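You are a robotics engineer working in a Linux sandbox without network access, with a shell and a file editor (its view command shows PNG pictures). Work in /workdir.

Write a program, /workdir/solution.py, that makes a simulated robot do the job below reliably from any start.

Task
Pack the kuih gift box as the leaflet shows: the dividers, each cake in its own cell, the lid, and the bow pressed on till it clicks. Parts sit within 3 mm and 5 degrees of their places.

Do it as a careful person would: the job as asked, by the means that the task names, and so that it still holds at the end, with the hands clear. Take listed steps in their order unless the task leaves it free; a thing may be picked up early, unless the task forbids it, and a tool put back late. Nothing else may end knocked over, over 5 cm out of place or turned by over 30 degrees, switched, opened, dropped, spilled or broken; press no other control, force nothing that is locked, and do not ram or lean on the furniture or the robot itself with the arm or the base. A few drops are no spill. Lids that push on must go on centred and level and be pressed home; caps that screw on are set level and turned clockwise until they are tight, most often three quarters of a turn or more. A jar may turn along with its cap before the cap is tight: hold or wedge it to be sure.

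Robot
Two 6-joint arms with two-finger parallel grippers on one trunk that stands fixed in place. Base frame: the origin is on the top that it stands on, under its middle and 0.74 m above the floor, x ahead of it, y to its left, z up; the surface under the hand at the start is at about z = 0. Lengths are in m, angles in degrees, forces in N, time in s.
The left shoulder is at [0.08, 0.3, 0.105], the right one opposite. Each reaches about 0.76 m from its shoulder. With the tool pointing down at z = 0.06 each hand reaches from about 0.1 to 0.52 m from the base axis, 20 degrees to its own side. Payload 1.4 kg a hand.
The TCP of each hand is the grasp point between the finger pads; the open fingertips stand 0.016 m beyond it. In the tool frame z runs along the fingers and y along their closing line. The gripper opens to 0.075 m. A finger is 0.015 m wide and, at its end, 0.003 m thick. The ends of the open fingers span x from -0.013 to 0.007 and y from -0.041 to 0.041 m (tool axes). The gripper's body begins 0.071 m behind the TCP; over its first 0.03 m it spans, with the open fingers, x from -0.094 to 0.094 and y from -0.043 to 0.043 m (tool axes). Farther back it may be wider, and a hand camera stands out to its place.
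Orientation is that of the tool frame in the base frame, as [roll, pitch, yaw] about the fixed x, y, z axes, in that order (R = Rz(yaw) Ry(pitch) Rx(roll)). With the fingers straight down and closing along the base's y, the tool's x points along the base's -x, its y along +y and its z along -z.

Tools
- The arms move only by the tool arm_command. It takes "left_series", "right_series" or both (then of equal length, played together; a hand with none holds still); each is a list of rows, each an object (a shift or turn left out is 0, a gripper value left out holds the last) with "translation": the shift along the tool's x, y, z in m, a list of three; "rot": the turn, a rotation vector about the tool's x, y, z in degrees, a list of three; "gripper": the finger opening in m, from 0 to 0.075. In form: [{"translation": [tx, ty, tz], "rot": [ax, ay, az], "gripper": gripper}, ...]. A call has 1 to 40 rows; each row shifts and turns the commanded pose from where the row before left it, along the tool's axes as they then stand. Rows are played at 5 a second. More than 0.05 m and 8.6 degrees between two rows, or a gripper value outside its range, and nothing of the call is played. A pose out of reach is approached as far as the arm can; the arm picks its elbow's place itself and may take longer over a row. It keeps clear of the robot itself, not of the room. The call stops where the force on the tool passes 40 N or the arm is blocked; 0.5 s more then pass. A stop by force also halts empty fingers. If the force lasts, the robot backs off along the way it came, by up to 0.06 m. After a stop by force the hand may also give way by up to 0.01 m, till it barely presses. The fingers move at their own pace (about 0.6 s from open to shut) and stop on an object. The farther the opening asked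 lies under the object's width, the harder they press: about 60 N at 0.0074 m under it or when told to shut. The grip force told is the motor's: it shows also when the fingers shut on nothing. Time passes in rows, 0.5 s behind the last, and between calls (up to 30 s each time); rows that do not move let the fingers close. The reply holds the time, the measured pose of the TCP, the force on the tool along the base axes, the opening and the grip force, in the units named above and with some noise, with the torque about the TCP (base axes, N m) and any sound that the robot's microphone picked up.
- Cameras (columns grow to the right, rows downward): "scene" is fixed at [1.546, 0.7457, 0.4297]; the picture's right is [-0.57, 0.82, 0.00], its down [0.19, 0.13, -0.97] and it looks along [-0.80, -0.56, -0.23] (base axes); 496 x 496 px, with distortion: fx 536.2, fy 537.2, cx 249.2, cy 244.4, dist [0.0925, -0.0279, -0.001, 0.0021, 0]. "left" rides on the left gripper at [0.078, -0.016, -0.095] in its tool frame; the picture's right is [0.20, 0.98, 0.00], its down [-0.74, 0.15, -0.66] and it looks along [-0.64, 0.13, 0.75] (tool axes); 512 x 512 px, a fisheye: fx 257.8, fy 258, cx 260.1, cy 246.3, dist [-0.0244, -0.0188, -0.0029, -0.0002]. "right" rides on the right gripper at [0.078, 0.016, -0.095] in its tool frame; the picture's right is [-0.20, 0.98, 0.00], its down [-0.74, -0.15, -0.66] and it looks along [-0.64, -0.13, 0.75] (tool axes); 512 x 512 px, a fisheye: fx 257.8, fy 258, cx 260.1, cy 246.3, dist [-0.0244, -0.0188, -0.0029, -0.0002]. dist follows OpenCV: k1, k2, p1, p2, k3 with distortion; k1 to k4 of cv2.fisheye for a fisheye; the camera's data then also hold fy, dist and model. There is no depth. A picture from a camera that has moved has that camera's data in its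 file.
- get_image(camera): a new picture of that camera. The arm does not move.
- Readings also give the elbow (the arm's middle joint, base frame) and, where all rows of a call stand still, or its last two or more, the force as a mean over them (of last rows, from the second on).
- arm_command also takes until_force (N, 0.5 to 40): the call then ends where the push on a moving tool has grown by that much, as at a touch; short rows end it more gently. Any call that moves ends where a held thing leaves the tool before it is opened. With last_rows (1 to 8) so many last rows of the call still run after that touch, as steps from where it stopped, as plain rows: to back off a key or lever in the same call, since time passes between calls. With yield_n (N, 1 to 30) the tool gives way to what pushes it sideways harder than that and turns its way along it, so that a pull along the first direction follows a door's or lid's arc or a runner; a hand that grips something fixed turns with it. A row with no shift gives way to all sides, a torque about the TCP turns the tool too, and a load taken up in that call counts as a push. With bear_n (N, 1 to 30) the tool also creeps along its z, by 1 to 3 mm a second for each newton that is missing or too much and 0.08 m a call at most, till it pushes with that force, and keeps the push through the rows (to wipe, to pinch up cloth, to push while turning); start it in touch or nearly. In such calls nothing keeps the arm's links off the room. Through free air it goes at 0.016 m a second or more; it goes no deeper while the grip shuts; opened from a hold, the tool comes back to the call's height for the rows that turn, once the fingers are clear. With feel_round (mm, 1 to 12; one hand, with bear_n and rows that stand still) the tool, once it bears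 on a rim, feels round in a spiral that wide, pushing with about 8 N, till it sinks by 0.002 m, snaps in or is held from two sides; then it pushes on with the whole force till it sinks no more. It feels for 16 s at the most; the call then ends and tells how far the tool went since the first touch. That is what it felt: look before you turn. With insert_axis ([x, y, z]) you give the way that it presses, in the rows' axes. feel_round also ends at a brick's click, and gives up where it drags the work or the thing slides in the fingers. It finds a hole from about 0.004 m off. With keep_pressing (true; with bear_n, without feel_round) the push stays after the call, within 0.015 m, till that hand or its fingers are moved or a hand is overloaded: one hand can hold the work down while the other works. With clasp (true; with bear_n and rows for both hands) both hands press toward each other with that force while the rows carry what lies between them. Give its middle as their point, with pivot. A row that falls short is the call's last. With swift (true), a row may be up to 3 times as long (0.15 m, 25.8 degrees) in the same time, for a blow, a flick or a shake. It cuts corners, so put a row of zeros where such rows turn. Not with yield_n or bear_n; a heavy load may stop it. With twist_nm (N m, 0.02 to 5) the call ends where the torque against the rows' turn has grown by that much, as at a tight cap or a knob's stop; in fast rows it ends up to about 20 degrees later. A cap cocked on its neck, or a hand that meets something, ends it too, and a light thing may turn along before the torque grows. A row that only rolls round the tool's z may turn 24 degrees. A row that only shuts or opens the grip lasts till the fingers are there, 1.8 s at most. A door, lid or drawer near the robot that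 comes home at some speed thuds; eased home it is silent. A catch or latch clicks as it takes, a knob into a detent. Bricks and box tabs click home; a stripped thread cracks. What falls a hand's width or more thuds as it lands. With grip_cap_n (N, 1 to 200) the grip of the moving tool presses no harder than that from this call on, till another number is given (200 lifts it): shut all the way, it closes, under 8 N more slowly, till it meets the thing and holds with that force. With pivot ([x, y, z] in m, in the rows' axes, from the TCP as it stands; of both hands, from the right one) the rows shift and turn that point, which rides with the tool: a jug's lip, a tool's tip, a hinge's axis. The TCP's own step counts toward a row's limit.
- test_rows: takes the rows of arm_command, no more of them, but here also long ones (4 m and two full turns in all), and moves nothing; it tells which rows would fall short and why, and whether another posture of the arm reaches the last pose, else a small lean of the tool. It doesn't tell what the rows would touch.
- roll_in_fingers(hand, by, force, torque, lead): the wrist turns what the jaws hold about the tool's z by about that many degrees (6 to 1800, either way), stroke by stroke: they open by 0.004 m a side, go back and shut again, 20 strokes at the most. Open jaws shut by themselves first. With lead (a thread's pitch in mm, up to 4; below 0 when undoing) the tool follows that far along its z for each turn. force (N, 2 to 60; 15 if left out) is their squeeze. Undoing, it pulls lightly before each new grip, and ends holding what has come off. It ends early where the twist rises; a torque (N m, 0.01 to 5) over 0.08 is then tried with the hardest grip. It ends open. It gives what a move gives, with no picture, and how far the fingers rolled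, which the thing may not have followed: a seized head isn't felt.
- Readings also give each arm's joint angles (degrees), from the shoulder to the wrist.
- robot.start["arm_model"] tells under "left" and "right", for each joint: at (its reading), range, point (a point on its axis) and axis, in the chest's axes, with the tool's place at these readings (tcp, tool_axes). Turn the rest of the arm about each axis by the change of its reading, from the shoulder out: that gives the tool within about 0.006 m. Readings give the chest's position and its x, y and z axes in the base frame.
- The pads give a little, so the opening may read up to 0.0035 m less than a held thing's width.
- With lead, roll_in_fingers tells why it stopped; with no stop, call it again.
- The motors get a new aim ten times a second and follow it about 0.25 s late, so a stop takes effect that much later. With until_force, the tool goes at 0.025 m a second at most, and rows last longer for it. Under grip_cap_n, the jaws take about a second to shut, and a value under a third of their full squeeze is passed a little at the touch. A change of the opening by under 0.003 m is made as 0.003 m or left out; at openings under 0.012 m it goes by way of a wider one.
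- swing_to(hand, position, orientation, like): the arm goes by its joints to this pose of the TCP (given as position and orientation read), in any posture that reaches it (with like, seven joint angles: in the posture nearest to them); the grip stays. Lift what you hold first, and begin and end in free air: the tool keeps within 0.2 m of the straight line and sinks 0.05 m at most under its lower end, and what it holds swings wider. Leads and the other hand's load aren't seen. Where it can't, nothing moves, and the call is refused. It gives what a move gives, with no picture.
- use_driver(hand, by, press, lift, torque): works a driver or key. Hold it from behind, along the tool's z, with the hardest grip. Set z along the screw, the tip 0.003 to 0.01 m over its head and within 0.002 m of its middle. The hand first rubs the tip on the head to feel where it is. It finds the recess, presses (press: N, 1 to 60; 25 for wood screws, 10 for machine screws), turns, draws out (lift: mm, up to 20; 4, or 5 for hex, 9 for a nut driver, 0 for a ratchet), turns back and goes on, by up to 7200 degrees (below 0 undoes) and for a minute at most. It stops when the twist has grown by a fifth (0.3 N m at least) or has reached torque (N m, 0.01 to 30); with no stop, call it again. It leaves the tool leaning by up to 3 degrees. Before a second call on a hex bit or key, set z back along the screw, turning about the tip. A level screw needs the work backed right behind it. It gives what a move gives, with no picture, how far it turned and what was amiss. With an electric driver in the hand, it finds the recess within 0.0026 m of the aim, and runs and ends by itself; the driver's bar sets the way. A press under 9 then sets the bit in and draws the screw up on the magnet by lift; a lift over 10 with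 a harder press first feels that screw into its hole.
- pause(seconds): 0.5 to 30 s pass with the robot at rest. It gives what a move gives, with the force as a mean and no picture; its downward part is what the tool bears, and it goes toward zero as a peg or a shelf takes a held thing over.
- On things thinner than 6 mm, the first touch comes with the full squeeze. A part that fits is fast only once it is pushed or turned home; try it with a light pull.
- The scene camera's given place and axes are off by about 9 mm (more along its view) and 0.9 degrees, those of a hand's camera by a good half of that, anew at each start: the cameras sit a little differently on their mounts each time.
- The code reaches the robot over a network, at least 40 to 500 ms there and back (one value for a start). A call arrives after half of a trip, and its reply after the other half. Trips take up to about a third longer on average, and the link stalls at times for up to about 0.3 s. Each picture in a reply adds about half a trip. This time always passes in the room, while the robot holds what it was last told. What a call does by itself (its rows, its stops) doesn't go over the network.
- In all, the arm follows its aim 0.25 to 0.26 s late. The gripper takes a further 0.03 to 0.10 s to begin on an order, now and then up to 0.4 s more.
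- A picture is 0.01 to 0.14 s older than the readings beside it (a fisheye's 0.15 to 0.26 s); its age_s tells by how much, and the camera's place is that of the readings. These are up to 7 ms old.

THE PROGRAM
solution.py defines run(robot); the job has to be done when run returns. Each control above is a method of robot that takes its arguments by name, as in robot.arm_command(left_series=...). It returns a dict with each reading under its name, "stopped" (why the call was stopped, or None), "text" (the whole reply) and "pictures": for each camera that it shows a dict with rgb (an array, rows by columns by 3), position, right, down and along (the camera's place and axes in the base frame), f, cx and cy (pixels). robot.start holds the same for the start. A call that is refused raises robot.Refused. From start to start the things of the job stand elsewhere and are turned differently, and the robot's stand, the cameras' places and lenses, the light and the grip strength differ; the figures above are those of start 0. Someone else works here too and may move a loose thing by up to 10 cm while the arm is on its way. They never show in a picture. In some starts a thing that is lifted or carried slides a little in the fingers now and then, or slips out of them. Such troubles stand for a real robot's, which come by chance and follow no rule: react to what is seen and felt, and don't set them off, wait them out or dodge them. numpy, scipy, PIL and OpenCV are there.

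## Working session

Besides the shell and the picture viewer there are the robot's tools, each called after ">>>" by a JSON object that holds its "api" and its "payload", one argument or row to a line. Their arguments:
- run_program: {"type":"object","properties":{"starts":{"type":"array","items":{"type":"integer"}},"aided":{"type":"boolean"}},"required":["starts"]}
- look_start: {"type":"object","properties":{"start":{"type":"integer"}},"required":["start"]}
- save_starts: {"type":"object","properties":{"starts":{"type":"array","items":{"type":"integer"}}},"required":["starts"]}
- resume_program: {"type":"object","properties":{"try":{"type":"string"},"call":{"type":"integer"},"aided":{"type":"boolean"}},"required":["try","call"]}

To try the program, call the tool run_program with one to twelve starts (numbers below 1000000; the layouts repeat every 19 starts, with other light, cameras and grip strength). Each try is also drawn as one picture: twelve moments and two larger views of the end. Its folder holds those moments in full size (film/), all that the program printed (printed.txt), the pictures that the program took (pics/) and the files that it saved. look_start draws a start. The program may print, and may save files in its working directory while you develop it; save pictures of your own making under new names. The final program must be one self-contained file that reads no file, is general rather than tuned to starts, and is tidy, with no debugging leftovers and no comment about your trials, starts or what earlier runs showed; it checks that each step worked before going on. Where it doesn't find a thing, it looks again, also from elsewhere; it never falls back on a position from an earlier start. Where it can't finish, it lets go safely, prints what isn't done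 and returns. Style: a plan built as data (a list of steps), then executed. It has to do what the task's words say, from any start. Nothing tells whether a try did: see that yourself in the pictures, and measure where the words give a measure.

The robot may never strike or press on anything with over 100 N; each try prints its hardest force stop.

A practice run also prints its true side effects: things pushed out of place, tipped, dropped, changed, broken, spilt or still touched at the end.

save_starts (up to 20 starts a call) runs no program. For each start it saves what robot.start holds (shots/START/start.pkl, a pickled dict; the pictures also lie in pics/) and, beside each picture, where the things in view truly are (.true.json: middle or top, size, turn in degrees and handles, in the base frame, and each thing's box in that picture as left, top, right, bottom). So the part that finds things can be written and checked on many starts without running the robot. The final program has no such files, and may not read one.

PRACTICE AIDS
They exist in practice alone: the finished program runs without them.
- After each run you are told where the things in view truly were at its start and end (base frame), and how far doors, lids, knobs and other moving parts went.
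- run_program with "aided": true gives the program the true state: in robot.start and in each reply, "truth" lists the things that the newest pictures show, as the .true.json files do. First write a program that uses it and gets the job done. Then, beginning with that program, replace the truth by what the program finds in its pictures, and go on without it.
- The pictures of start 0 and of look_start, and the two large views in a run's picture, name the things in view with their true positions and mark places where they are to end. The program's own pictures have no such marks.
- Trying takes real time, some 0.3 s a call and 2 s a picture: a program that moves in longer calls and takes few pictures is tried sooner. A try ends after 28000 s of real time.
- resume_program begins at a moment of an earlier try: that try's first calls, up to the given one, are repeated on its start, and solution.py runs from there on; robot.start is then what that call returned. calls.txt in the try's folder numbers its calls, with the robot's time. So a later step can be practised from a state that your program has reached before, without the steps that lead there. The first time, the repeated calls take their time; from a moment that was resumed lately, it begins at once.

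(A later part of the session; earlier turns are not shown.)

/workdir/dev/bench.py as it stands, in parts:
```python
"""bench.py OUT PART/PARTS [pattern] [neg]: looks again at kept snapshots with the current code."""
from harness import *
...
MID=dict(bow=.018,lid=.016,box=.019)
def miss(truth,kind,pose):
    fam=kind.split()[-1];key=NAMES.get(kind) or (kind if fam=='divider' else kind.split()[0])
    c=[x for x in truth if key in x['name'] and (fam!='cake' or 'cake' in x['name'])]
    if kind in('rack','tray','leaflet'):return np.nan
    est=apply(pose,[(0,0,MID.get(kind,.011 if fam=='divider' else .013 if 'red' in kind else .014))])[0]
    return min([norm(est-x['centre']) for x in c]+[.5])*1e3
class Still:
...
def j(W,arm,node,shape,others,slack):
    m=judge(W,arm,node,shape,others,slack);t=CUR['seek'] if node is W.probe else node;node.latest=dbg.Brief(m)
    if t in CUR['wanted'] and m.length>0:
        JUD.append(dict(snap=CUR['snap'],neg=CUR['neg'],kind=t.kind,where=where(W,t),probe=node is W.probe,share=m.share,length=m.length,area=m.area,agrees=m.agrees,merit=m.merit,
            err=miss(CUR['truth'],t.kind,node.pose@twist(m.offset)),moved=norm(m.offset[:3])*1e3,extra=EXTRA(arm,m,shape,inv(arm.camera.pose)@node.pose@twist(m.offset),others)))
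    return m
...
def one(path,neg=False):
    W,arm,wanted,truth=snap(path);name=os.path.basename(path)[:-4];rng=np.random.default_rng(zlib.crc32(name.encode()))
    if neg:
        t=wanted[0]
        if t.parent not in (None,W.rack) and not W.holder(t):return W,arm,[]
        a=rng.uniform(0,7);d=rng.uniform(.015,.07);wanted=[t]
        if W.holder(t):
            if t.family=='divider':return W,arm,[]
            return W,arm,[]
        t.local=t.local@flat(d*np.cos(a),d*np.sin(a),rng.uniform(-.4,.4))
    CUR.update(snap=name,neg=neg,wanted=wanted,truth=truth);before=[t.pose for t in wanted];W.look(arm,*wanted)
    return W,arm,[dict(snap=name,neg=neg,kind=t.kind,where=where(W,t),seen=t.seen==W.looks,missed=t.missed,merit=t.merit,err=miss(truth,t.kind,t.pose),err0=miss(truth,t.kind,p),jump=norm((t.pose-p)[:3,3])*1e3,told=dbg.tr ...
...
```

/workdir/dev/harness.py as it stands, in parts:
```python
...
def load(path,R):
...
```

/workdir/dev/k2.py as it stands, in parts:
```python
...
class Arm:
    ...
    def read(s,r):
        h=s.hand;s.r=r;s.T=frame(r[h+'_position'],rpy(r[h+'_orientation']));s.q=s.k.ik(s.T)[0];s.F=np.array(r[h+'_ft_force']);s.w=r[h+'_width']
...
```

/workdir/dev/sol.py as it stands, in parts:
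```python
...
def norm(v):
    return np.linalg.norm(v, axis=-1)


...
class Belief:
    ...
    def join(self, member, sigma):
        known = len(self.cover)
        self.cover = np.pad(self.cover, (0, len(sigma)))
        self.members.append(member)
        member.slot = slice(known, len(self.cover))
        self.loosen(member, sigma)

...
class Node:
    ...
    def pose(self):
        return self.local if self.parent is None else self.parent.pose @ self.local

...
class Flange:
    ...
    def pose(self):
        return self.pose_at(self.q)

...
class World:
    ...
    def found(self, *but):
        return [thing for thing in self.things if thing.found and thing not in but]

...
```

```bash
cd /workdir/dev; cat /tmp/s1.txt /tmp/s2.txt | tail -5; cat > ba.py <<'EOF'
import pickle,glob,sys,numpy as np,collections
def get(out):
    R,J=[],[]
    for f in sorted(glob.glob(f'/tmp/{out}_?.pkl')):r,j=pickle.load(open(f,'rb'));R+=r;J+=j
    return sorted(R,key=lambda r:r['snap']),J
def report(out,verbose=True):
    R,J=get(out);C=collections.defaultdict(collections.Counter);bad=[]
    for r in R:
        if np.isnan(r['err']):continue
        if r['neg']:o='refound' if r['seen'] and r['err']<9 else 'FALSE' if r['seen'] else 'missed' if r['missed'] else 'unseen'
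        else:o=('ok' if r['err']<9 else 'FALSE') if r['seen'] else ('LOST' if r['missed'] else 'UNSEEN') if r['err0']<9 else 'gone'
        C[r['neg'],r['kind'],r['where']][o]+=1
        if o.isupper():bad.append((o,r))
    if verbose>1:
        for k in sorted(C):print(*k,dict(C[k]))
    for neg in (False,True):print(neg,dict(sum((c for k,c in C.items() if k[0]==neg),collections.Counter())))
    if verbose:
        for o,r in bad:print(o,'neg'*r['neg'],r['snap'],r['where'],r['told'],'m%.2f e%.0f e0 %.0f'%(r['merit'],r['err'],r['err0']))
if __name__=='__main__':report(sys.argv[1],int(sys.argv[2]))
EOF
python3 ba.py b0 1
```

```text
False {'ok': 2216, 'FALSE': 340, 'gone': 22, 'UNSEEN': 23, 'LOST': 4}
True {'refound': 440, 'missed': 222, 'FALSE': 129, 'unseen': 16}
FALSE neg 064_start0_015 free yd:76/116/675/103 m0.83 e24 e0 32
FALSE neg 064_start0_019 free wd:60/102/395/95 m0.75 e25 e0 26
FALSE neg 064_start0_022 free wd:91/116/483/107 m0.91 e17 e0 20
FALSE neg 064_start0_024 free wd:100/100/156/131 m0.95 e9 e0 19
UNSEEN  064_start0_035 held yd:26/122/706/98 m0.48 e7 e0 7
FALSE neg 064_start0_099 free gc:4/420/6474/60 m0.80 e86 e0 65
LOST  064_start10_129 box pc:62/148/1258/2 m0.32 e1 e0 1
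UNSEEN  064_start10_131 box rc:45/92/1528/90 m0.62 e1 e0 1
FALSE neg 064_start16_027 free wd:91/230/689/177 m0.91 e17 e0 20
FALSE neg 064_start16_028 free wd:76/212/1419/168 m0.83 e40 e0 46
UNSEEN  064_start16_099 box  m0.00 e4 e0 4
UNSEEN  064_start16_100 box  m0.00 e4 e0 4
FALSE neg 064_start3_036 free yd:75/134/711/106 m0.83 e30 e0 35
UNSEEN  064_start3_039 held yd:26/128/1142/104 m0.59 e5 e0 5
FALSE neg 064_start3_053 free wd:88/114/35/96 m0.89 e18 e0 22
FALSE  064_start7_011 free yd:70/184/1036/109 m0.80 e11 e0 12
FALSE  064_start7_012 free yd:81/172/1575/110 m0.86 e11 e0 11
FALSE  064_start7_013 held yd:72/104/1290/111 m0.81 e12 e0 11
FALSE  064_start7_014 held yd:97/104/1289/110 m0.94 e12 e0 9
FALSE  064_start7_014 free box:72/770/17018/135 m0.81 e12 e0 12
FALSE  064_start7_015 held yd:97/104/1287/110 m0.94 e12 e0 11
FALSE  064_start7_015 free box:76/660/17049/133 m0.83 e12 e0 12
FALSE  064_start7_016 held yd:97/104/1287/110 m0.94 e12 e0 12
FALSE  064_start7_016 free box:74/685/17614/133 m0.82 e12 e0 12
FALSE  064_start7_017 box yd:94/70/972/111 m0.64 e12 e0 13
FALSE  064_start7_017 free box:76/715/17219/134 m0.83 e12 e0 12
FALSE  064_start7_018 box yd:90/434/3206/111 m0.90 e12 e0 12
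FALSE  064_start7_019 free yd:60/236/1388/95 m0.79 e14 e0 14
FALSE  064_start7_020 free yd:73/194/1722/106 m0.79 e16 e0 14
FALSE  064_start7_021 held yd:88/104/1331/110 m0.89 e14 e0 14
FALSE  064_start7_022 held yd:97/106/1347/111 m0.94 e13 e0 12
FALSE  064_start7_022 free box:75/850/18137/132 m0.83 e12 e0 12
FALSE  064_start7_023 held yd:98/106/1357/111 m0.94 e13 e0 13
FALSE  064_start7_023 free box:73/785/18000/129 m0.82 e12 e0 12
FALSE  064_start7_024 held yd:98/106/1357/111 m0.94 e13 e0 13
FALSE  064_start7_024 free box:73/790/18725/128 m0.82 e12 e0 12
FALSE  064_start7_025 box yd:93/70/953/111 m0.75 e13 e0 13
FALSE  064_start7_025 free box:75/795/18157/134 m0.83 e13 e0 13
FALSE  064_start7_026 box yd:81/390/1418/110 m0.86 e13 e0 13
FALSE  064_start7_027 free wd:86/306/2064/117 m0.88 e13 e0 13
FALSE neg 064_start7_027 free wd:80/404/2781/94 m0.85 e37 e0 38
FALSE  064_start7_028 free wd:69/340/3620/91 m0.80 e13 e0 13
FALSE  064_start7_029 held wd:95/234/4060/79 m0.87 e13 e0 13
FALSE  064_start7_030 held wd:94/236/4089/178 m0.92 e12 e0 12
FALSE  064_start7_030 free box:88/1150/19576/104 m0.89 e13 e0 13
FALSE  064_start7_031 held wd:97/236/4108/179 m0.94 e12 e0 12
FALSE  064_start7_031 free box:85/1030/20736/104 m0.88 e13 e0 13
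FALSE  064_start7_032 held wd:96/236/4109/179 m0.93 e12 e0 12
FALSE  064_start7_032 free box:87/1020/21576/103 m0.89 e13 e0 13
FALSE  064_start7_033 box wd:97/280/2357/174 m0.94 e12 e0 12
FALSE  064_start7_033 free box:85/1060/19898/107 m1.00 e12 e0 13
FALSE  064_start7_034 box wd:95/406/2581/160 m0.93 e12 e0 12
FALSE  064_start7_035 free wd:95/306/2104/115 m0.93 e12 e0 12
FALSE neg 064_start7_035 free wd:90/276/1596/115 m0.90 e12 e0 16
FALSE  064_start7_036 free wd:88/310/3522/92 m0.89 e12 e0 12
FALSE neg 064_start7_036 free wd:88/310/3512/93 m0.89 e12 e0 22
FALSE  064_start7_043 free lid:97/1215/2756/128 m0.94 e13 e0 13
FALSE neg 064_start7_043 free lid:1/1443/3808/3 m0.93 e13 e0 58
FALSE  064_start7_044 free lid:92/1136/2689/123 m0.91 e13 e0 13
FALSE neg 064_start7_044 free lid:24/874/1855/36 m0.92 e14 e0 44
FALSE  064_start7_052 free pc:84/222/3286/115 m0.87 e10 e0 10
FALSE neg 064_start7_052 free pc:81/222/3296/115 m0.86 e10 e0 17
FALSE  064_start7_053 free pc:96/276/5137/117 m0.93 e10 e0 10
FALSE neg 064_start7_053 free pc:92/256/389/44 m0.93 e10 e0 24
FALSE  064_start7_054 held pc:90/146/4354/119 m0.90 e10 e0 10
FALSE  064_start7_055 held pc:82/146/4361/123 m0.86 e12 e0 11
FALSE  064_start7_055 free box:87/940/15370/118 m1.00 e12 e0 12
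FALSE  064_start7_056 held pc:84/148/4350/123 m0.87 e12 e0 12
FALSE  064_start7_056 free box:86/955/15299/115 m1.00 e12 e0 12
FALSE  064_start7_058 free bc:99/296/3403/110 m0.95 e11 e0 11
FALSE neg 064_start7_058 free bc:1/274/2596/27 m0.95 e10 e0 48
FALSE  064_start7_059 free bc:99/468/5039/113 m0.95 e11 e0 11
FALSE neg 064_start7_059 free bc:7/250/3033/66 m0.95 e10 e0 34
FALSE  064_start7_060 held bc:96/256/4218/114 m0.93 e10 e0 10
FALSE  064_start7_061 held bc:97/272/4245/114 m0.94 e13 e0 12
FALSE  064_start7_061 free box:67/785/11422/130 m1.00 e13 e0 12
FALSE  064_start7_062 held bc:95/278/4246/114 m0.93 e13 e0 13
FALSE  064_start7_062 free box:65/800/11263/127 m1.00 e13 e0 13
FALSE  064_start7_064 free rc:100/170/2232/106 m0.95 e11 e0 11
FALSE neg 064_start7_064 free rc:100/170/2241/106 m0.95 e11 e0 39
FALSE  064_start7_065 free rc:95/210/3412/106 m0.93 e11 e0 11
FALSE neg 064_start7_065 free rc:15/222/4535/0 m0.94 e11 e0 49
FALSE  064_start7_066 held rc:70/130/3224/112 m0.77 e10 e0 10
FALSE  064_start7_067 held rc:62/134/3228/108 m0.75 e13 e0 13
FALSE  064_start7_067 free box:78/1185/15187/120 m1.00 e13 e0 13
FALSE  064_start7_068 held rc:74/132/3179/109 m0.77 e13 e0 13
FALSE  064_start7_068 free box:81/1205/15732/128 m1.00 e13 e0 13
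FALSE  064_start7_069 box rc:64/180/2504/115 m0.77 e12 e0 12
FALSE  064_start7_069 free box:80/1235/15341/122 m1.00 e13 e0 13
FALSE  064_start7_070 free gc:77/306/3253/115 m0.84 e10 e0 10
FALSE neg 064_start7_070 free gc:20/220/2290/74 m0.92 e10 e0 45
FALSE  064_start7_071 free gc:84/378/5027/116 m0.87 e10 e0 10
FALSE neg 064_start7_071 free gc:0/132/1097/6 m0.94 e10 e0 57
FALSE  064_start7_072 held gc:78/224/4226/115 m0.84 e10 e0 14
FALSE  064_start7_073 held gc:90/232/4149/117 m0.90 e13 e0 12
FALSE  064_start7_073 free box:69/690/15987/130 m1.00 e13 e0 12
FALSE  064_start7_074 held gc:95/230/4135/118 m0.93 e13 e0 13
FALSE  064_start7_074 free box:60/695/17561/133 m1.00 e13 e0 13
FALSE  064_start7_076 free gc:69/308/3288/115 m0.80 e9 e0 9
FALSE neg 064_start7_076 free gc:8/316/4411/90 m0.85 e9 e0 49
FALSE  064_start7_077 free gc:87/380/5093/116 m0.89 e9 e0 9
FALSE neg 064_start7_077 free gc:19/532/9792/96 m0.89 e9 e0 57
FALSE  064_start7_082 free bc:96/398/3392/110 m0.93 e10 e0 10
FALSE neg 064_start7_082 free bc:97/336/3363/111 m0.94 e10 e0 30
FALSE  064_start7_083 free bc:99/474/5071/111 m0.95 e10 e0 10
FALSE neg 064_start7_083 free bc:0/138/2900/34 m0.95 e10 e0 40
FALSE  064_start7_084 held bc:96/262/4362/112 m0.93 e9 e0 9
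FALSE  064_start7_085 held bc:91/264/4374/113 m0.91 e12 e0 12
FALSE  064_start7_085 free box:79/610/13882/133 m1.00 e13 e0 13
FALSE  064_start7_086 held bc:91/260/4382/113 m0.91 e13 e0 13
FALSE  064_start7_086 free box:80/575/15952/134 m1.00 e13 e0 13
FALSE  064_start7_088 free pc:77/218/3179/118 m0.84 e10 e0 10
FALSE neg 064_start7_088 free pc:0/214/3188/0 m0.84 e10 e0 75
FALSE  064_start7_089 free pc:95/272/4962/120 m0.93 e10 e0 10
FALSE neg 064_start7_089 free pc:95/272/4981/120 m0.93 e10 e0 32
FALSE  064_start7_090 held pc:95/138/4336/120 m0.93 e10 e0 10
FALSE  064_start7_091 held pc:21/104/4210/132 m0.79 e13 e0 13
FALSE  064_start7_091 free box:78/675/14836/111 m1.00 e13 e0 13
FALSE  064_start7_092 held pc:79/144/4330/123 m0.85 e13 e0 13
FALSE  064_start7_092 free box:77/625/16591/110 m1.00 e13 e0 13
FALSE  064_start7_094 free yc:84/222/3273/104 m0.87 e9 e0 9
FALSE neg 064_start7_094 free yc:0/264/4854/0 m0.87 e9 e0 64
FALSE  064_start7_095 free yc:100/272/4936/104 m0.95 e9 e0 9
FALSE neg 064_start7_095 free yc:100/272/4944/104 m0.95 e9 e0 12
FALSE  064_start7_096 held yc:100/140/4208/104 m0.95 e9 e0 9
FALSE  064_start7_097 held yc:97/142/4273/105 m0.94 e12 e0 12
FALSE  064_start7_097 free box:70/845/12614/110 m1.00 e13 e0 13
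FALSE  064_start7_098 held yc:97/142/4279/105 m0.94 e13 e0 13
FALSE  064_start7_098 free box:73/845/13065/119 m1.00 e13 e0 13
FALSE  064_start7_099 box yc:94/188/2156/105 m0.92 e13 e0 13
FALSE  064_start7_099 free box:75/890/13882/97 m1.00 e13 e0 13
FALSE  064_start7_100 box yc:97/176/2045/105 m0.94 e12 e0 12
FALSE  064_start7_101 free lid:95/1695/4220/117 m0.93 e13 e0 12
FALSE neg 064_start7_101 free lid:6/1320/4542/11 m0.93 e14 e0 61
FALSE  064_start7_102 free lid:85/1795/4138/110 m0.88 e13 e0 13
FALSE neg 064_start7_102 free lid:3/1504/5535/7 m0.88 e13 e0 43
FALSE  064_start7_111 free bow:89/212/3297/116 m0.90 e11 e0 11
FALSE neg 064_start7_111 free bow:7/152/2693/25 m0.91 e11 e0 43
FALSE  064_start7_112 free bow:92/262/4898/116 m0.91 e11 e0 11
FALSE neg 064_start7_112 free bow:0/236/4194/0 m0.92 e11 e0 48
FALSE neg 065_start20_028 free wd:67/246/2373/109 m0.79 e33 e0 35
FALSE neg 065_start20_035 free wd:89/418/2534/112 m0.90 e32 e0 33
FALSE neg 065_start20_036 free wd:86/448/4656/90 m0.88 e42 e0 42
FALSE neg 065_start21_034 free wd:84/318/1770/144 m0.87 e16 e0 15
FALSE  065_start21_042 free yc:100/210/3821/104 m0.95 e10 e0 10
FALSE neg 065_start21_042 free yc:14/82/1233/0 m0.95 e10 e0 65
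FALSE  065_start21_043 free yc:99/242/5709/104 m0.95 e10 e0 10
FALSE neg 065_start21_043 free yc:0/166/3018/0 m0.95 e10 e0 39
FALSE  065_start21_044 free yc:97/174/2340/104 m0.94 e10 e0 10
FALSE neg 065_start21_044 free yc:97/174/2347/104 m0.94 e10 e0 25
FALSE  065_start21_045 free yc:99/240/3824/104 m0.95 e10 e0 10
FALSE neg 065_start21_045 free yc:99/240/3824/104 m0.95 e10 e0 27
FALSE  065_start21_046 free yc:99/250/5903/104 m0.95 e10 e0 10
FALSE neg 065_start21_046 free yc:12/260/5412/0 m0.95 e10 e0 74
FALSE  065_start21_051 free pc:77/230/3553/124 m0.84 e9 e0 9
FALSE neg 065_start21_051 free pc:100/142/3520/125 m0.95 e9 e0 42
FALSE neg 065_start21_052 free pc:95/302/6064/127 m0.93 e9 e0 38
FALSE  065_start21_057 free bc:98/326/3893/110 m0.94 e10 e0 9
FALSE neg 065_start21_057 free bc:98/386/3895/110 m0.94 e10 e0 36
FALSE  065_start21_058 free bc:98/502/5969/111 m0.94 e10 e0 10
FALSE neg 065_start21_058 free bc:6/230/2253/36 m0.94 e10 e0 30
FALSE  065_start21_069 free gc:88/334/3810/112 m0.89 e9 e0 9
FALSE neg 065_start21_069 free gc:20/336/3922/101 m0.89 e9 e0 41
FALSE  065_start21_070 free gc:95/378/5971/115 m0.93 e9 e0 9
FALSE  065_start21_071 held gc:98/216/4973/118 m0.94 e10 e0 9
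FALSE  065_start21_075 free gc:83/334/3830/114 m0.87 e10 e0 10
FALSE neg 065_start21_075 free gc:7/238/3162/35 m0.94 e10 e0 51
FALSE  065_start21_076 free gc:97/304/5999/116 m0.94 e10 e0 10
FALSE neg 065_start21_076 free gc:0/130/1979/7 m0.87 e11 e0 72
FALSE  065_start21_077 held gc:91/206/4770/113 m0.91 e9 e0 9
UNSEEN  065_start23_038 held yd:28/136/1358/103 m0.59 e3 e0 3
FALSE  065_start24_014 free yd:70/192/1345/106 m0.80 e11 e0 7
FALSE neg 065_start24_014 free yd:64/154/1051/101 m0.77 e24 e0 28
FALSE  065_start24_015 free yd:84/182/1754/109 m0.78 e11 e0 11
FALSE neg 065_start24_017 free yd:72/136/655/106 m0.81 e39 e0 41
FALSE neg 065_start24_023 free wd:76/192/1034/69 m0.73 e18 e0 26
UNSEEN  065_start24_028 held yd:24/134/1548/97 m0.56 e6 e0 6
FALSE neg 065_start24_050 free wd:91/178/992/92 m0.91 e10 e0 30
UNSEEN  065_start24_099 held bc:21/138/911/39 m0.00 e8 e0 7
FALSE  065_start25_028 free yd:70/284/859/94 m0.80 e19 e0 19
FALSE  065_start25_029 free yd:65/176/1169/84 m0.75 e17 e0 19
FALSE  065_start25_046 free wd:41/184/905/105 m0.73 e14 e0 14
FALSE neg 065_start25_046 free wd:77/148/367/155 m0.84 e14 e0 16
FALSE  065_start25_048 held wd:96/72/628/79 m0.88 e10 e0 14
FALSE  065_start25_049 held wd:83/80/640/177 m0.87 e11 e0 10
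FALSE  065_start25_050 held wd:79/86/645/175 m0.85 e10 e0 10
FALSE  065_start25_051 held wd:77/86/641/177 m0.84 e10 e0 10
FALSE  065_start25_052 held wd:78/86/644/176 m0.84 e10 e0 10
FALSE  065_start25_053 held wd:58/116/642/176 m0.79 e11 e0 11
FALSE  065_start25_054 held wd:70/92/655/176 m0.80 e11 e0 11
FALSE  065_start25_055 box wd:91/80/624/172 m0.91 e9 e0 9
FALSE  065_start25_056 box wd:87/372/4057/132 m0.89 e9 e0 9
FALSE  065_start25_068 free lid:81/1217/2996/129 m0.86 e9 e0 10
FALSE  065_start25_070 free lid:3/1354/3172/10 m0.81 e11 e0 108
FALSE neg 065_start25_070 free lid:2/1239/1648/0 m0.81 e11 e0 98
FALSE  065_start25_071 free lid:73/1275/3304/116 m0.82 e9 e0 11
FALSE  065_start25_072 free lid:76/1356/4134/121 m0.83 e9 e0 9
FALSE  065_start25_073 free lid:4/1431/3945/6 m0.82 e10 e0 108
FALSE neg 065_start25_073 free lid:2/1135/3281/2 m0.83 e10 e0 144
FALSE  065_start25_074 free lid:70/1271/3335/113 m0.80 e9 e0 10
FALSE  065_start25_076 free lid:1/1536/3224/2 m0.85 e10 e0 90
FALSE neg 065_start25_076 free lid:78/1132/2244/125 m0.84 e10 e0 32
FALSE  065_start25_077 free lid:66/1203/2792/104 m0.77 e10 e0 10
FALSE  065_start25_078 free lid:72/1315/3560/117 m0.81 e10 e0 10
FALSE  065_start25_079 free lid:4/1576/3544/0 m0.81 e10 e0 97
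FALSE neg 065_start25_079 free lid:2/1455/4190/5 m0.81 e10 e0 122
FALSE neg 065_start25_093 free bc:43/495/8981/100 m0.80 e9 e0 14
FALSE  065_start25_094 held bc:88/238/3387/112 m0.89 e9 e0 9
FALSE  065_start25_100 held rc:60/130/2929/112 m0.74 e9 e0 9
FALSE  065_start25_116 free bc:90/376/3060/110 m0.90 e9 e0 9
FALSE neg 065_start25_116 free bc:8/154/1231/6 m0.90 e9 e0 67
FALSE  065_start25_117 free bc:94/456/4617/110 m0.92 e9 e0 9
FALSE  065_start25_138 free lid:5/1523/3409/14 m0.84 e10 e0 97
FALSE neg 065_start25_138 free lid:2/1224/3552/0 m0.84 e10 e0 130
FALSE  065_start25_139 free lid:69/1261/2974/111 m0.80 e9 e0 10
FALSE  065_start25_144 free lid:5/1301/2646/3 m0.83 e10 e0 79
FALSE neg 065_start25_144 free lid:73/1039/1243/116 m0.82 e11 e0 43
FALSE  065_start25_145 free lid:69/1249/2741/116 m0.79 e9 e0 10
FALSE  065_start25_146 free lid:75/1349/4130/122 m0.83 e9 e0 9
FALSE  065_start25_150 held lid:75/1715/8297/86 m0.81 e9 e0 9
FALSE neg 065_start25_156 free bow:10/152/2581/39 m0.89 e9 e0 44
FALSE  065_start27_012 free yd:60/216/1621/103 m0.75 e14 e0 4
FALSE neg 065_start27_012 free yd:91/126/517/111 m0.91 e30 e0 31
FALSE neg 065_start27_019 free yd:58/276/968/94 m0.74 e28 e0 24
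FALSE neg 065_start27_027 free wd:85/380/2313/87 m0.86 e66 e0 66
FALSE neg 065_start27_028 free wd:77/404/4269/74 m0.76 e17 e0 26
FALSE neg 065_start27_035 free wd:88/414/2785/88 m0.88 e32 e0 34
FALSE neg 071_start28_025 free yd:58/116/807/103 m0.74 e18 e0 27
FALSE neg 071_start31_042 free wd:74/324/2042/71 m0.73 e34 e0 39
FALSE neg 071_start32_016 free wd:59/80/176/87 m0.74 e51 e0 57
UNSEEN  071_start32_027 held yd:26/140/1513/103 m0.52 e2 e0 3
UNSEEN  071_start32_133 held bow:43/166/2957/67 m0.60 e2 e0 2
UNSEEN  071_start32_134 held bow:44/210/4056/67 m0.56 e2 e0 2
UNSEEN  071_start32_136 held bow:49/202/4155/66 m0.56 e1 e0 1
UNSEEN  071_start32_137 held bow:50/206/4069/65 m0.57 e2 e0 2
UNSEEN  071_start32_139 held bow:47/204/4128/68 m0.55 e1 e0 1
UNSEEN  071_start32_140 held bow:54/198/4173/67 m0.57 e2 e0 2
< truncated lines 240-261 >
FALSE  071_start33_030 held yd:83/164/1450/108 m0.87 e9 e0 9
FALSE  071_start33_036 free wd:86/186/1145/75 m0.81 e11 e0 12
FALSE  071_start33_037 free wd:88/120/1354/69 m0.78 e11 e0 11
FALSE  071_start33_038 held wd:72/124/1184/70 m0.68 e11 e0 11
FALSE  071_start33_044 free wd:90/210/1378/69 m0.80 e11 e0 11
FALSE  071_start33_045 free wd:80/132/1573/53 m0.66 e10 e0 11
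FALSE  071_start33_046 held wd:55/166/1750/34 m0.63 e10 e0 11
FALSE  071_start33_052 free lid:62/1284/2786/104 m0.76 e10 e0 12
FALSE  071_start33_053 free lid:65/1333/2398/111 m0.77 e10 e0 10
FALSE neg 071_start33_053 free lid:3/1306/5189/0 m0.78 e10 e0 50
FALSE neg 071_start33_057 free box:39/965/11611/113 m0.77 e9 e0 37
FALSE  071_start33_058 free yc:94/168/2784/104 m0.92 e11 e0 10
FALSE neg 071_start33_058 free yc:94/168/2798/104 m0.92 e10 e0 25
FALSE  071_start33_059 free yc:92/204/4114/104 m0.91 e11 e0 11
FALSE neg 071_start33_059 free yc:92/204/4111/104 m0.91 e11 e0 39
FALSE  071_start33_060 held yc:98/128/3490/104 m0.94 e11 e0 12
FALSE  071_start33_061 held yc:89/128/3488/104 m0.90 e11 e0 11
FALSE  071_start33_061 free box:74/845/8782/130 m1.00 e9 e0 9
FALSE  071_start33_062 held yc:92/126/3498/104 m0.91 e11 e0 11
FALSE  071_start33_062 free box:81/810/8860/128 m1.00 e9 e0 9
FALSE  071_start33_063 box yc:90/166/1656/105 m0.90 e11 e0 11
FALSE  071_start33_063 free box:77/900/9130/130 m1.00 e9 e0 9
FALSE  071_start33_064 free pc:76/204/2816/114 m0.83 e11 e0 11
FALSE neg 071_start33_064 free pc:76/204/2809/115 m0.83 e11 e0 46
FALSE  071_start33_065 free pc:86/246/4129/115 m0.88 e11 e0 11
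FALSE neg 071_start33_065 free pc:89/204/4062/107 m0.90 e11 e0 29
FALSE  071_start33_066 held pc:91/114/3151/117 m0.91 e11 e0 11
FALSE  071_start33_067 held pc:90/116/3154/122 m0.90 e11 e0 11
FALSE  071_start33_067 free box:83/1010/13084/117 m1.00 e9 e0 9
FALSE  071_start33_068 held pc:88/116/3149/123 m0.89 e10 e0 11
FALSE  071_start33_068 free box:84/1070/13511/120 m1.00 e9 e0 9
FALSE  071_start33_069 box pc:91/164/1628/181 m0.91 e11 e0 10
FALSE  071_start33_069 free box:85/1040/14099/116 m1.00 e9 e0 9
FALSE  071_start33_070 free bc:97/302/2817/110 m0.94 e11 e0 11
FALSE neg 071_start33_070 free bc:94/316/2823/110 m0.92 e11 e0 14
FALSE  071_start33_071 free bc:92/392/4037/111 m0.91 e11 e0 11
FALSE neg 071_start33_071 free bc:91/388/4024/111 m0.91 e11 e0 31
FALSE  071_start33_072 held bc:98/168/3038/113 m0.94 e11 e0 11
FALSE  071_start33_073 held bc:97/208/3041/114 m0.94 e11 e0 12
FALSE  071_start33_073 free box:88/945/14672/119 m1.00 e10 e0 10
FALSE  071_start33_074 held bc:98/208/3047/113 m0.94 e10 e0 10
FALSE  071_start33_074 free box:85/960/14743/118 m1.00 e10 e0 10
FALSE  071_start33_075 box bc:100/160/1505/111 m0.95 e10 e0 10
FALSE  071_start33_075 free box:91/970/12886/118 m1.00 e10 e0 10
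FALSE  071_start33_076 free rc:98/154/1815/104 m0.94 e11 e0 11
FALSE neg 071_start33_076 free rc:97/154/1834/103 m0.94 e10 e0 21
FALSE  071_start33_077 free rc:96/188/2709/99 m0.93 e11 e0 11
FALSE neg 071_start33_077 free  m0.94 e11 e0 67
FALSE  071_start33_078 held rc:71/112/2566/111 m0.81 e10 e0 10
FALSE  071_start33_079 held rc:78/110/2566/113 m0.84 e9 e0 9
FALSE  071_start33_079 free box:77/935/12251/124 m1.00 e10 e0 10
FALSE  071_start33_080 held rc:80/110/2571/113 m0.85 e10 e0 10
FALSE  071_start33_080 free box:76/970/12989/124 m1.00 e10 e0 10
FALSE  071_start33_081 box rc:68/162/2016/115 m0.79 e10 e0 9
FALSE  071_start33_081 free box:76/1270/12869/121 m1.00 e10 e0 10
FALSE  071_start33_082 free gc:88/280/2778/114 m0.89 e12 e0 12
FALSE neg 071_start33_082 free gc:19/254/2818/83 m0.90 e12 e0 42
FALSE  071_start33_083 free gc:92/334/4087/115 m0.91 e12 e0 12
FALSE neg 071_start33_083 free gc:3/250/2910/20 m0.91 e12 e0 52
FALSE  071_start33_084 held gc:94/158/3177/118 m0.92 e11 e0 11
FALSE  071_start33_085 held gc:45/124/2917/51 m0.77 e11 e0 11
FALSE  071_start33_085 free box:57/605/15031/133 m1.00 e10 e0 10
FALSE  071_start33_086 held gc:76/158/3200/114 m0.83 e12 e0 11
FALSE  071_start33_086 free box:45/460/15041/108 m1.00 e10 e0 10
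FALSE  071_start33_087 free box:45/535/14282/107 m1.00 e10 e0 10
FALSE  071_start33_088 box gc:92/152/1462/111 m0.91 e11 e0 11
FALSE  071_start33_089 free gc:80/278/2730/113 m0.85 e11 e0 11
FALSE neg 071_start33_089 free gc:7/288/3493/68 m0.88 e11 e0 58
FALSE  071_start33_090 free gc:93/332/4031/114 m0.92 e11 e0 11
FALSE neg 071_start33_090 free gc:89/332/4050/113 m0.90 e11 e0 6
FALSE  071_start33_091 held gc:89/162/3254/120 m0.90 e12 e0 13
FALSE  071_start33_092 held gc:97/204/3441/106 m0.94 e10 e0 12
FALSE  071_start33_092 free box:71/1000/12478/131 m1.00 e10 e0 10
FALSE  071_start33_093 held gc:96/200/3443/114 m0.93 e10 e0 11
FALSE  071_start33_093 free box:77/975/12623/133 m1.00 e10 e0 10
FALSE  071_start33_094 box gc:78/164/1709/111 m0.84 e11 e0 10
FALSE  071_start33_094 free box:73/1045/11932/126 m1.00 e10 e0 10
FALSE  071_start33_095 free bc:74/332/3205/105 m0.82 e12 e0 12
FALSE neg 071_start33_095 free bc:74/332/3192/105 m0.82 e12 e0 20
FALSE  071_start33_096 free bc:73/400/4655/106 m0.82 e12 e0 12
FALSE neg 071_start33_096 free bc:73/398/4603/107 m0.82 e11 e0 32
FALSE  071_start33_097 held bc:95/254/3903/111 m0.93 e11 e0 11
FALSE  071_start33_098 free box:64/535/15446/134 m1.00 e9 e0 10
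FALSE  071_start33_099 free box:63/655/18096/134 m1.00 e9 e0 9
FALSE  071_start33_100 free box:67/630/15750/134 m1.00 e9 e0 9
FALSE  071_start33_101 free pc:77/202/2714/119 m0.84 e10 e0 10
FALSE neg 071_start33_101 free pc:77/202/2730/118 m0.84 e10 e0 42
FALSE  071_start33_102 free pc:85/246/4136/116 m0.88 e10 e0 10
FALSE neg 071_start33_102 free pc:0/196/2254/42 m0.88 e10 e0 57
FALSE  071_start33_103 held pc:91/120/3273/121 m0.91 e11 e0 11
FALSE  071_start33_104 held pc:77/114/3209/128 m0.84 e9 e0 9
FALSE  071_start33_104 free box:73/555/13476/114 m1.00 e9 e0 9
FALSE  071_start33_105 held pc:68/98/2992/125 m0.75 e9 e0 9
FALSE  071_start33_105 free box:77/550/14625/117 m1.00 e9 e0 9
FALSE  071_start33_106 box pc:88/168/1801/178 m0.89 e10 e0 10
FALSE  071_start33_106 free box:76/605/13207/112 m1.00 e9 e0 9
FALSE  071_start33_107 free yc:88/206/2844/104 m0.89 e11 e0 11
FALSE neg 071_start33_107 free yc:17/196/2606/0 m0.93 e11 e0 80
FALSE  071_start33_108 free yc:95/242/4002/104 m0.93 e11 e0 11
FALSE neg 071_start33_108 free yc:95/244/4041/103 m0.93 e11 e0 40
FALSE  071_start33_109 held yc:96/116/3083/104 m0.93 e12 e0 12
FALSE  071_start33_110 held yc:96/118/3118/104 m0.93 e9 e0 10
FALSE  071_start33_110 free box:69/880/11453/113 m1.00 e9 e0 9
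FALSE  071_start33_111 free box:70/835/12695/114 m1.00 e9 e0 9
FALSE  071_start33_112 box yc:91/164/1608/105 m0.91 e10 e0 9
FALSE  071_start33_112 free box:74/880/12488/103 m1.00 e9 e0 9
FALSE  071_start33_113 box yc:83/152/1499/105 m0.87 e11 e0 11
FALSE  071_start33_114 free lid:60/1785/2914/106 m0.75 e10 e0 10
FALSE neg 071_start33_114 free lid:72/1767/2945/108 m0.81 e11 e0 32
FALSE  071_start33_115 free lid:70/1775/3548/123 m0.80 e10 e0 10
FALSE neg 071_start33_115 free lid:40/1355/5199/48 m0.81 e10 e0 40
FALSE  071_start33_116 held lid:74/1655/2992/115 m0.82 e13 e0 13
FALSE  071_start33_117 held lid:78/1625/2945/109 m0.84 e9 e0 8
FALSE  071_start33_117 free box:58/920/12048/93 m1.00 e9 e0 9
FALSE  071_start33_118 free box:51/935/17318/89 m1.00 e9 e0 9
FALSE  071_start33_119 held lid:78/1610/2945/106 m0.84 e9 e0 10
FALSE  071_start33_119 free box:54/895/17966/84 m1.00 e9 e0 9
FALSE  071_start33_120 box lid:79/1249/2836/116 m0.85 e9 e0 9
FALSE  071_start33_121 free bow:93/220/3370/110 m0.92 e12 e0 12
FALSE neg 071_start33_121 free bow:9/222/3633/0 m0.92 e12 e0 62
FALSE  071_start33_122 free bow:84/272/4910/100 m0.87 e12 e0 12
FALSE neg 071_start33_122 free bow:89/274/4965/99 m0.90 e12 e0 23
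FALSE  071_start33_123 held bow:74/192/3846/100 m0.82 e12 e0 12
FALSE  071_start33_127 box bow:65/238/3837/101 m0.78 e9 e0 9
FALSE  071_start34_010 free box:17/965/13354/67 m0.86 e17 e0 89
FALSE neg 071_start34_010 free box:4/1050/14068/62 m0.86 e17 e0 79
FALSE  071_start34_014 free wd:89/136/711/88 m0.89 e9 e0 13
FALSE  071_start34_015 free wd:90/82/590/80 m0.85 e9 e0 9
FALSE neg 071_start34_016 free wd:89/170/948/82 m0.86 e14 e0 31
FALSE  071_start34_024 free yd:72/64/544/108 m0.81 e10 e0 7
FALSE neg 071_start34_027 free yd:10/156/1764/78 m0.41 e34 e0 35
LOST  071_start34_028 held yd:36/144/1440/104 m0.41 e7 e0 7
FALSE neg 071_start34_035 free yd:66/94/747/105 m0.78 e26 e0 27
FALSE neg 071_start34_043 free wd:86/202/1092/123 m0.88 e26 e0 28
FALSE  071_start34_047 free box:81/890/23231/129 m0.86 e9 e0 9
FALSE  071_start34_048 free box:81/900/23317/129 m0.86 e9 e0 9
FALSE  071_start34_049 box wd:97/78/644/165 m0.94 e10 e0 11
FALSE  071_start34_050 box wd:100/292/2739/174 m0.95 e10 e0 10
FALSE neg 071_start34_051 free wd:86/162/833/92 m0.88 e9 e0 10
FALSE  071_start34_054 held wd:71/142/977/151 m0.81 e10 e0 8
FALSE  071_start34_055 held wd:75/146/953/162 m0.83 e10 e0 10
FALSE  071_start34_056 held wd:76/144/953/165 m0.83 e9 e0 9
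FALSE  071_start34_057 box wd:95/90/665/152 m0.93 e10 e0 10
FALSE  071_start34_057 free box:67/925/24169/131 m1.00 e10 e0 10
FALSE  071_start34_058 box wd:99/282/2441/175 m0.95 e10 e0 10
FALSE  071_start34_062 free box:63/725/12465/129 m1.00 e9 e0 10
FALSE  071_start34_063 free box:78/700/19409/119 m1.00 e9 e0 9
FALSE  071_start34_064 free box:68/720/8719/124 m1.00 e9 e0 9
FALSE  071_start34_068 free yc:94/188/3214/102 m0.92 e10 e0 11
FALSE neg 071_start34_068 free yc:14/126/1459/0 m0.93 e9 e0 67
FALSE  071_start34_069 free yc:92/216/4941/103 m0.91 e9 e0 10
FALSE neg 071_start34_069 free yc:90/214/4926/103 m0.90 e9 e0 27
FALSE  071_start34_070 held yc:94/138/4168/90 m0.92 e10 e0 10
FALSE  071_start34_071 held yc:94/158/4213/102 m0.92 e9 e0 8
FALSE  071_start34_071 free box:73/915/11831/118 m1.00 e10 e0 10
FALSE  071_start34_072 held yc:95/160/4226/101 m0.93 e10 e0 9
FALSE  071_start34_072 free box:68/965/12705/119 m1.00 e10 e0 10
FALSE  071_start34_073 box yc:88/180/1976/105 m0.89 e10 e0 10
FALSE  071_start34_073 free box:74/940/11264/111 m1.00 e10 e0 10
LOST  071_start34_074 free pc:47/220/3220/28 m0.33 e9 e0 9
LOST  071_start34_076 free pc:47/220/3244/32 m0.40 e9 e0 9
FALSE  071_start34_077 free pc:45/192/2594/93 m0.65 e9 e0 9
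FALSE  071_start34_079 free pc:71/184/2231/79 m0.74 e9 e0 9
FALSE  071_start34_082 free pc:71/196/2668/117 m0.81 e9 e0 9
FALSE neg 071_start34_082 free pc:72/196/2667/116 m0.81 e10 e0 35
FALSE  071_start34_091 free pc:64/224/3264/48 m0.54 e9 e0 9
FALSE  071_start34_092 free pc:63/244/4865/46 m0.55 e9 e0 9
FALSE  071_start34_093 held pc:85/166/4539/56 m0.66 e11 e0 10
FALSE  071_start34_094 held pc:88/156/4255/81 m0.78 e11 e0 11
FALSE  071_start34_094 free box:68/920/14782/99 m1.00 e10 e0 10
FALSE  071_start34_095 held pc:86/154/4302/80 m0.84 e10 e0 10
FALSE  071_start34_095 free box:72/985/15933/102 m1.00 e10 e0 10
FALSE  071_start34_096 box pc:67/180/1963/27 m0.49 e9 e0 10
FALSE  071_start34_096 free box:70/1025/15310/93 m1.00 e10 e0 10
FALSE  071_start34_097 free bc:93/372/2970/106 m0.92 e10 e0 10
FALSE neg 071_start34_097 free bc:94/370/2963/106 m0.92 e10 e0 39
FALSE  071_start34_098 free bc:93/436/4282/108 m0.92 e10 e0 10
FALSE neg 071_start34_098 free bc:24/370/2969/52 m0.93 e9 e0 29
FALSE  071_start34_099 held bc:94/246/3684/111 m0.92 e11 e0 11
FALSE  071_start34_100 held bc:94/238/3669/111 m0.92 e10 e0 10
FALSE  071_start34_100 free box:84/555/15192/140 m1.00 e10 e0 10
FALSE  071_start34_101 held bc:86/256/3772/112 m0.88 e10 e0 10
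FALSE  071_start34_101 free box:80/550/17113/139 m1.00 e10 e0 10
FALSE  071_start34_102 box bc:100/172/1804/110 m0.95 e10 e0 11
FALSE  071_start34_102 free box:81/700/15904/139 m1.00 e10 e0 10
FALSE  071_start34_103 free rc:96/166/2089/100 m0.93 e10 e0 10
FALSE neg 071_start34_103 free rc:12/180/2781/0 m0.93 e9 e0 56
FALSE  071_start34_104 free rc:84/198/2972/99 m0.87 e10 e0 10
FALSE  071_start34_105 held rc:65/128/2863/106 m0.76 e10 e0 10
FALSE  071_start34_106 held rc:69/128/2815/111 m0.78 e10 e0 10
FALSE  071_start34_106 free box:78/975/16659/128 m1.00 e10 e0 10
FALSE  071_start34_107 held rc:76/134/2846/110 m0.83 e10 e0 10
FALSE  071_start34_107 free box:72/1070/20909/132 m1.00 e10 e0 10
FALSE  071_start34_108 box rc:73/132/2244/110 m0.80 e10 e0 11
FALSE  071_start34_108 free box:77/1070/18230/127 m1.00 e10 e0 10
FALSE  071_start34_109 free gc:43/276/3236/48 m0.75 e54 e0 11
FALSE neg 071_start34_109 free gc:57/132/1849/78 m0.75 e54 e0 21
FALSE  071_start34_111 free gc:69/178/1995/110 m0.80 e54 e0 54
FALSE neg 071_start34_111 free gc:7/228/1860/89 m0.80 e55 e0 42
FALSE  071_start34_112 free gc:71/274/3182/75 m0.91 e11 e0 10
FALSE neg 071_start34_112 free gc:2/334/4119/79 m0.91 e11 e0 57
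FALSE  071_start34_113 free gc:18/254/3351/78 m0.94 e10 e0 54
FALSE neg 071_start34_113 free gc:19/316/4869/9 m0.94 e10 e0 122
FALSE  071_start34_116 free gc:94/242/2418/109 m0.92 e10 e0 10
FALSE neg 071_start34_116 free gc:43/272/2483/101 m0.93 e10 e0 15
FALSE  071_start34_117 free gc:72/278/3250/80 m0.76 e10 e0 10
FALSE neg 071_start34_117 free gc:69/278/3247/80 m0.75 e10 e0 37
FALSE  071_start34_118 free gc:57/344/4951/72 m0.65 e10 e0 10
FALSE  071_start34_119 held gc:78/202/4309/103 m0.84 e9 e0 9
FALSE  071_start34_120 held gc:98/202/4299/119 m0.94 e9 e0 9
FALSE  071_start34_120 free box:81/930/14121/117 m1.00 e10 e0 10
FALSE  071_start34_121 free box:80/905/14261/121 m1.00 e10 e0 10
FALSE  071_start34_122 box gc:100/184/2107/111 m0.95 e10 e0 9
FALSE  071_start34_122 free box:81/1005/14177/114 m1.00 e10 e0 10
FALSE  071_start34_123 free gc:46/300/3072/70 m0.79 e10 e0 10
FALSE neg 071_start34_123 free gc:15/178/1441/23 m0.81 e52 e0 53
FALSE  071_start34_124 free gc:61/338/4979/51 m0.75 e53 e0 10
FALSE neg 071_start34_124 free gc:7/466/7873/35 m0.76 e53 e0 62
FALSE  071_start34_127 free gc:33/228/2460/108 m0.91 e10 e0 53
FALSE neg 071_start34_127 free gc:2/244/2696/0 m0.91 e10 e0 95
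FALSE  071_start34_128 free gc:80/278/3134/74 m0.78 e11 e0 10
FALSE neg 071_start34_128 free gc:35/270/3522/109 m0.81 e52 e0 66
FALSE  071_start34_129 free gc:61/340/5084/51 m0.76 e53 e0 11
FALSE neg 071_start34_129 free gc:33/410/6446/107 m0.72 e53 e0 75
FALSE  071_start34_131 free gc:35/226/2460/109 m0.90 e10 e0 53
FALSE neg 071_start34_131 free gc:0/202/1888/68 m0.90 e10 e0 84
FALSE  071_start34_132 free gc:78/272/3094/80 m0.79 e10 e0 10
FALSE neg 071_start34_132 free gc:59/236/3535/109 m0.81 e52 e0 57
FALSE  071_start34_133 free gc:51/278/4975/53 m0.75 e53 e0 10
FALSE neg 071_start34_133 free gc:18/376/6481/76 m0.75 e53 e0 25
FALSE  071_start34_136 free gc:72/192/2404/111 m0.81 e56 e0 53
FALSE neg 071_start34_136 free gc:84/266/2306/108 m0.87 e11 e0 11
FALSE  071_start34_137 free gc:19/242/2462/18 m0.93 e10 e0 56
FALSE neg 071_start34_137 free gc:21/218/2403/20 m0.93 e10 e0 111
FALSE neg 071_start36_038 free wd:71/142/612/95 m0.81 e39 e0 40
FALSE neg 071_start36_046 free wd:68/264/1688/65 m0.67 e29 e0 29
FALSE  071_start36_092 held gc:92/186/2963/128 m0.91 e17 e0 5
```

```bash
cd /workdir/dev; python3 - <<'EOF'
import re
s=open('bench.py').read()
s=s.replace("""    return min([norm(est-x['centre']) for x in c]+[.5])*1e3""","""    d=min([est-x['centre']-CUR['off'] for x in c]+[np.array([.5,0,0])],key=norm)
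    if vec:return d
    if fam=='divider':d=d-.8*pose[:3,0]*(d@pose[:3,0])
    return norm(d)*1e3""").replace("def miss(truth,kind,pose):","def miss(truth,kind,pose,vec=False):")
s=s.replace("""    if neg:
        t=wanted[0]""","""    CUR['off']=0;ds=[miss(truth,t.kind,t.pose,True) for t in W.found() if t.family in('cake','box','bow','lid')];ds=[d for d in ds if norm(d)<.022]
    if ds:CUR['off']=np.median(ds,0)
    if neg:
        t=wanted[0]""")
open('bench.py','w').write(s)
s=open('ba.py').read().replace("for o,r in bad:","for o,r in bad[:60]:").replace("['err']<9","['err']<11").replace("['err0']<9","['err0']<11")
open('ba.py','w').write(s)
EOF
cat > bf.py <<'EOF'
from ba import *
from sol import *
R,J=get('b0')
J=[j for j in J if j['length']>60 and not np.isnan(j['err']) and 'divider' not in j['kind'] and (j['err']<14.5 or j['err']>22)]
def crisp(j,thr,ori=2,w=3,drop=1.0):
    gn,gt=j['extra']['gn'].astype(float),j['extra']['gt'].astype(float)
    k=gn[:,8-w:9+w].argmax(1)+8-w;i=np.arange(len(k));g=gn[i,k]
    ok=(g>=gn[i,k-1])&(g>=gn[i,k+1])&(g>ori*gt[i,k])
    return (ok*np.clip((g-thr)/thr,0,1))
pos=np.array([j['err']<14.5 for j in J]);grp=np.array([j['kind'].split()[0] for j in J]);sh=np.array([j['share'] for j in J]);me=np.array([j['merit'] for j in J])
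def show(name,v):
    print(name.ljust(14),' | '.join('%s %2d %2d/%2d %2d'%(g[:3],*np.percentile(v[pos&(grp==g)&(me>.3)],[1,5])*100,*np.percentile(v[~pos&(grp==g)],[95,99.5])*100) for g in ('pink','yellow','blue','green','red','bow','lid','box')))
if __name__=='__main__':
    print({str(g):(int((pos&(grp==g)).sum()),int((~pos&(grp==g)).sum())) for g in set(grp)})
    show('share',sh);show('merit',me)
    for thr in (.01,.02,.035):
        for ori in (1.5,3):
            for w in (2,3):
                show('c %g %g %d'%(thr,ori,w),np.array([crisp(j,thr,ori,w).mean() for j in J]))
EOF
python3 bf.py
```

```text
{'blue': (373, 84), 'bow': (200, 49), 'red': (160, 47), 'lid': (337, 221), 'green': (493, 691), 'box': (1287, 1030), 'pink': (477, 106), 'yellow': (376, 97)}
share          pin 26 42/22 35 | yel 27 61/21 37 | blu 37 62/17 24 | gre 15 51/60 72 | red 44 50/12 14 | bow 40 43/10 12 | lid 57 63/43 46 | box 33 52/36 51
merit          pin 32 40/22 41 | yel 44 75/21 26 | blu 53 74/29 36 | gre 32 57/74 81 | red 61 67/16 24 | bow 53 55/24 27 | lid 73 76/52 59 | box 37 67/51 62
c 0.01 1.5 2   pin 42 57/48 71 | yel 39 58/54 78 | blu 46 77/45 59 | gre 31 57/55 69 | red 34 48/38 44 | bow 54 61/24 28 | lid 68 77/48 53 | box 40 60/46 57
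c 0.01 1.5 3   pin 51 63/55 74 | yel 48 67/64 85 | blu 53 83/53 62 | gre 39 59/62 71 | red 44 55/46 51 | bow 67 71/30 35 | lid 77 84/51 60 | box 50 68/51 63
c 0.01 3 2     pin 26 50/36 64 | yel 27 49/42 71 | blu 38 70/34 49 | gre 22 52/48 61 | red 29 36/27 34 | bow 38 47/18 21 | lid 66 75/44 49 | box 32 53/39 51
c 0.01 3 3     pin 34 54/40 69 | yel 33 56/50 77 | blu 43 77/39 52 | gre 24 56/54 65 | red 34 46/30 36 | bow 42 49/22 25 | lid 75 80/47 56 | box 39 60/43 54
c 0.02 1.5 2   pin 40 57/40 70 | yel 39 57/43 78 | blu 45 77/40 53 | gre 27 56/53 65 | red 34 48/33 40 | bow 54 61/16 22 | lid 67 77/46 50 | box 35 60/44 54
c 0.02 1.5 3   pin 50 62/49 74 | yel 47 66/51 85 | blu 46 83/45 59 | gre 33 59/61 68 | red 44 55/40 48 | bow 67 71/20 26 | lid 77 83/48 57 | box 45 68/48 59
c 0.02 3 2     pin 26 50/34 64 | yel 27 48/38 70 | blu 37 70/33 45 | gre 19 51/48 61 | red 29 36/25 33 | bow 38 47/ 9 19 | lid 66 75/42 48 | box 31 53/37 51
c 0.02 3 3     pin 34 54/37 69 | yel 32 56/44 76 | blu 41 77/37 50 | gre 20 56/53 65 | red 34 46/27 35 | bow 42 49/12 22 | lid 75 79/46 53 | box 37 59/41 52
c 0.035 1.5 2  pin 39 57/32 69 | yel 38 56/37 74 | blu 41 77/33 46 | gre 18 51/44 61 | red 34 47/30 37 | bow 54 61/16 19 | lid 67 77/44 49 | box 34 58/41 54
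c 0.035 1.5 3  pin 48 61/35 74 | yel 43 64/43 82 | blu 41 83/36 55 | gre 23 59/51 65 | red 44 55/34 38 | bow 67 71/19 23 | lid 77 83/47 54 | box 40 66/45 57
c 0.035 3 2    pin 26 50/28 63 | yel 26 47/32 67 | blu 36 70/30 39 | gre 10 48/42 58 | red 29 36/24 31 | bow 38 47/ 9 16 | lid 66 75/42 48 | box 30 52/36 51
c 0.035 3 3    pin 34 53/30 69 | yel 31 55/39 74 | blu 38 77/31 45 | gre 15 55/47 63 | red 34 46/25 31 | bow 42 49/12 19 | lid 75 79/44 50 | box 34 59/40 52
```

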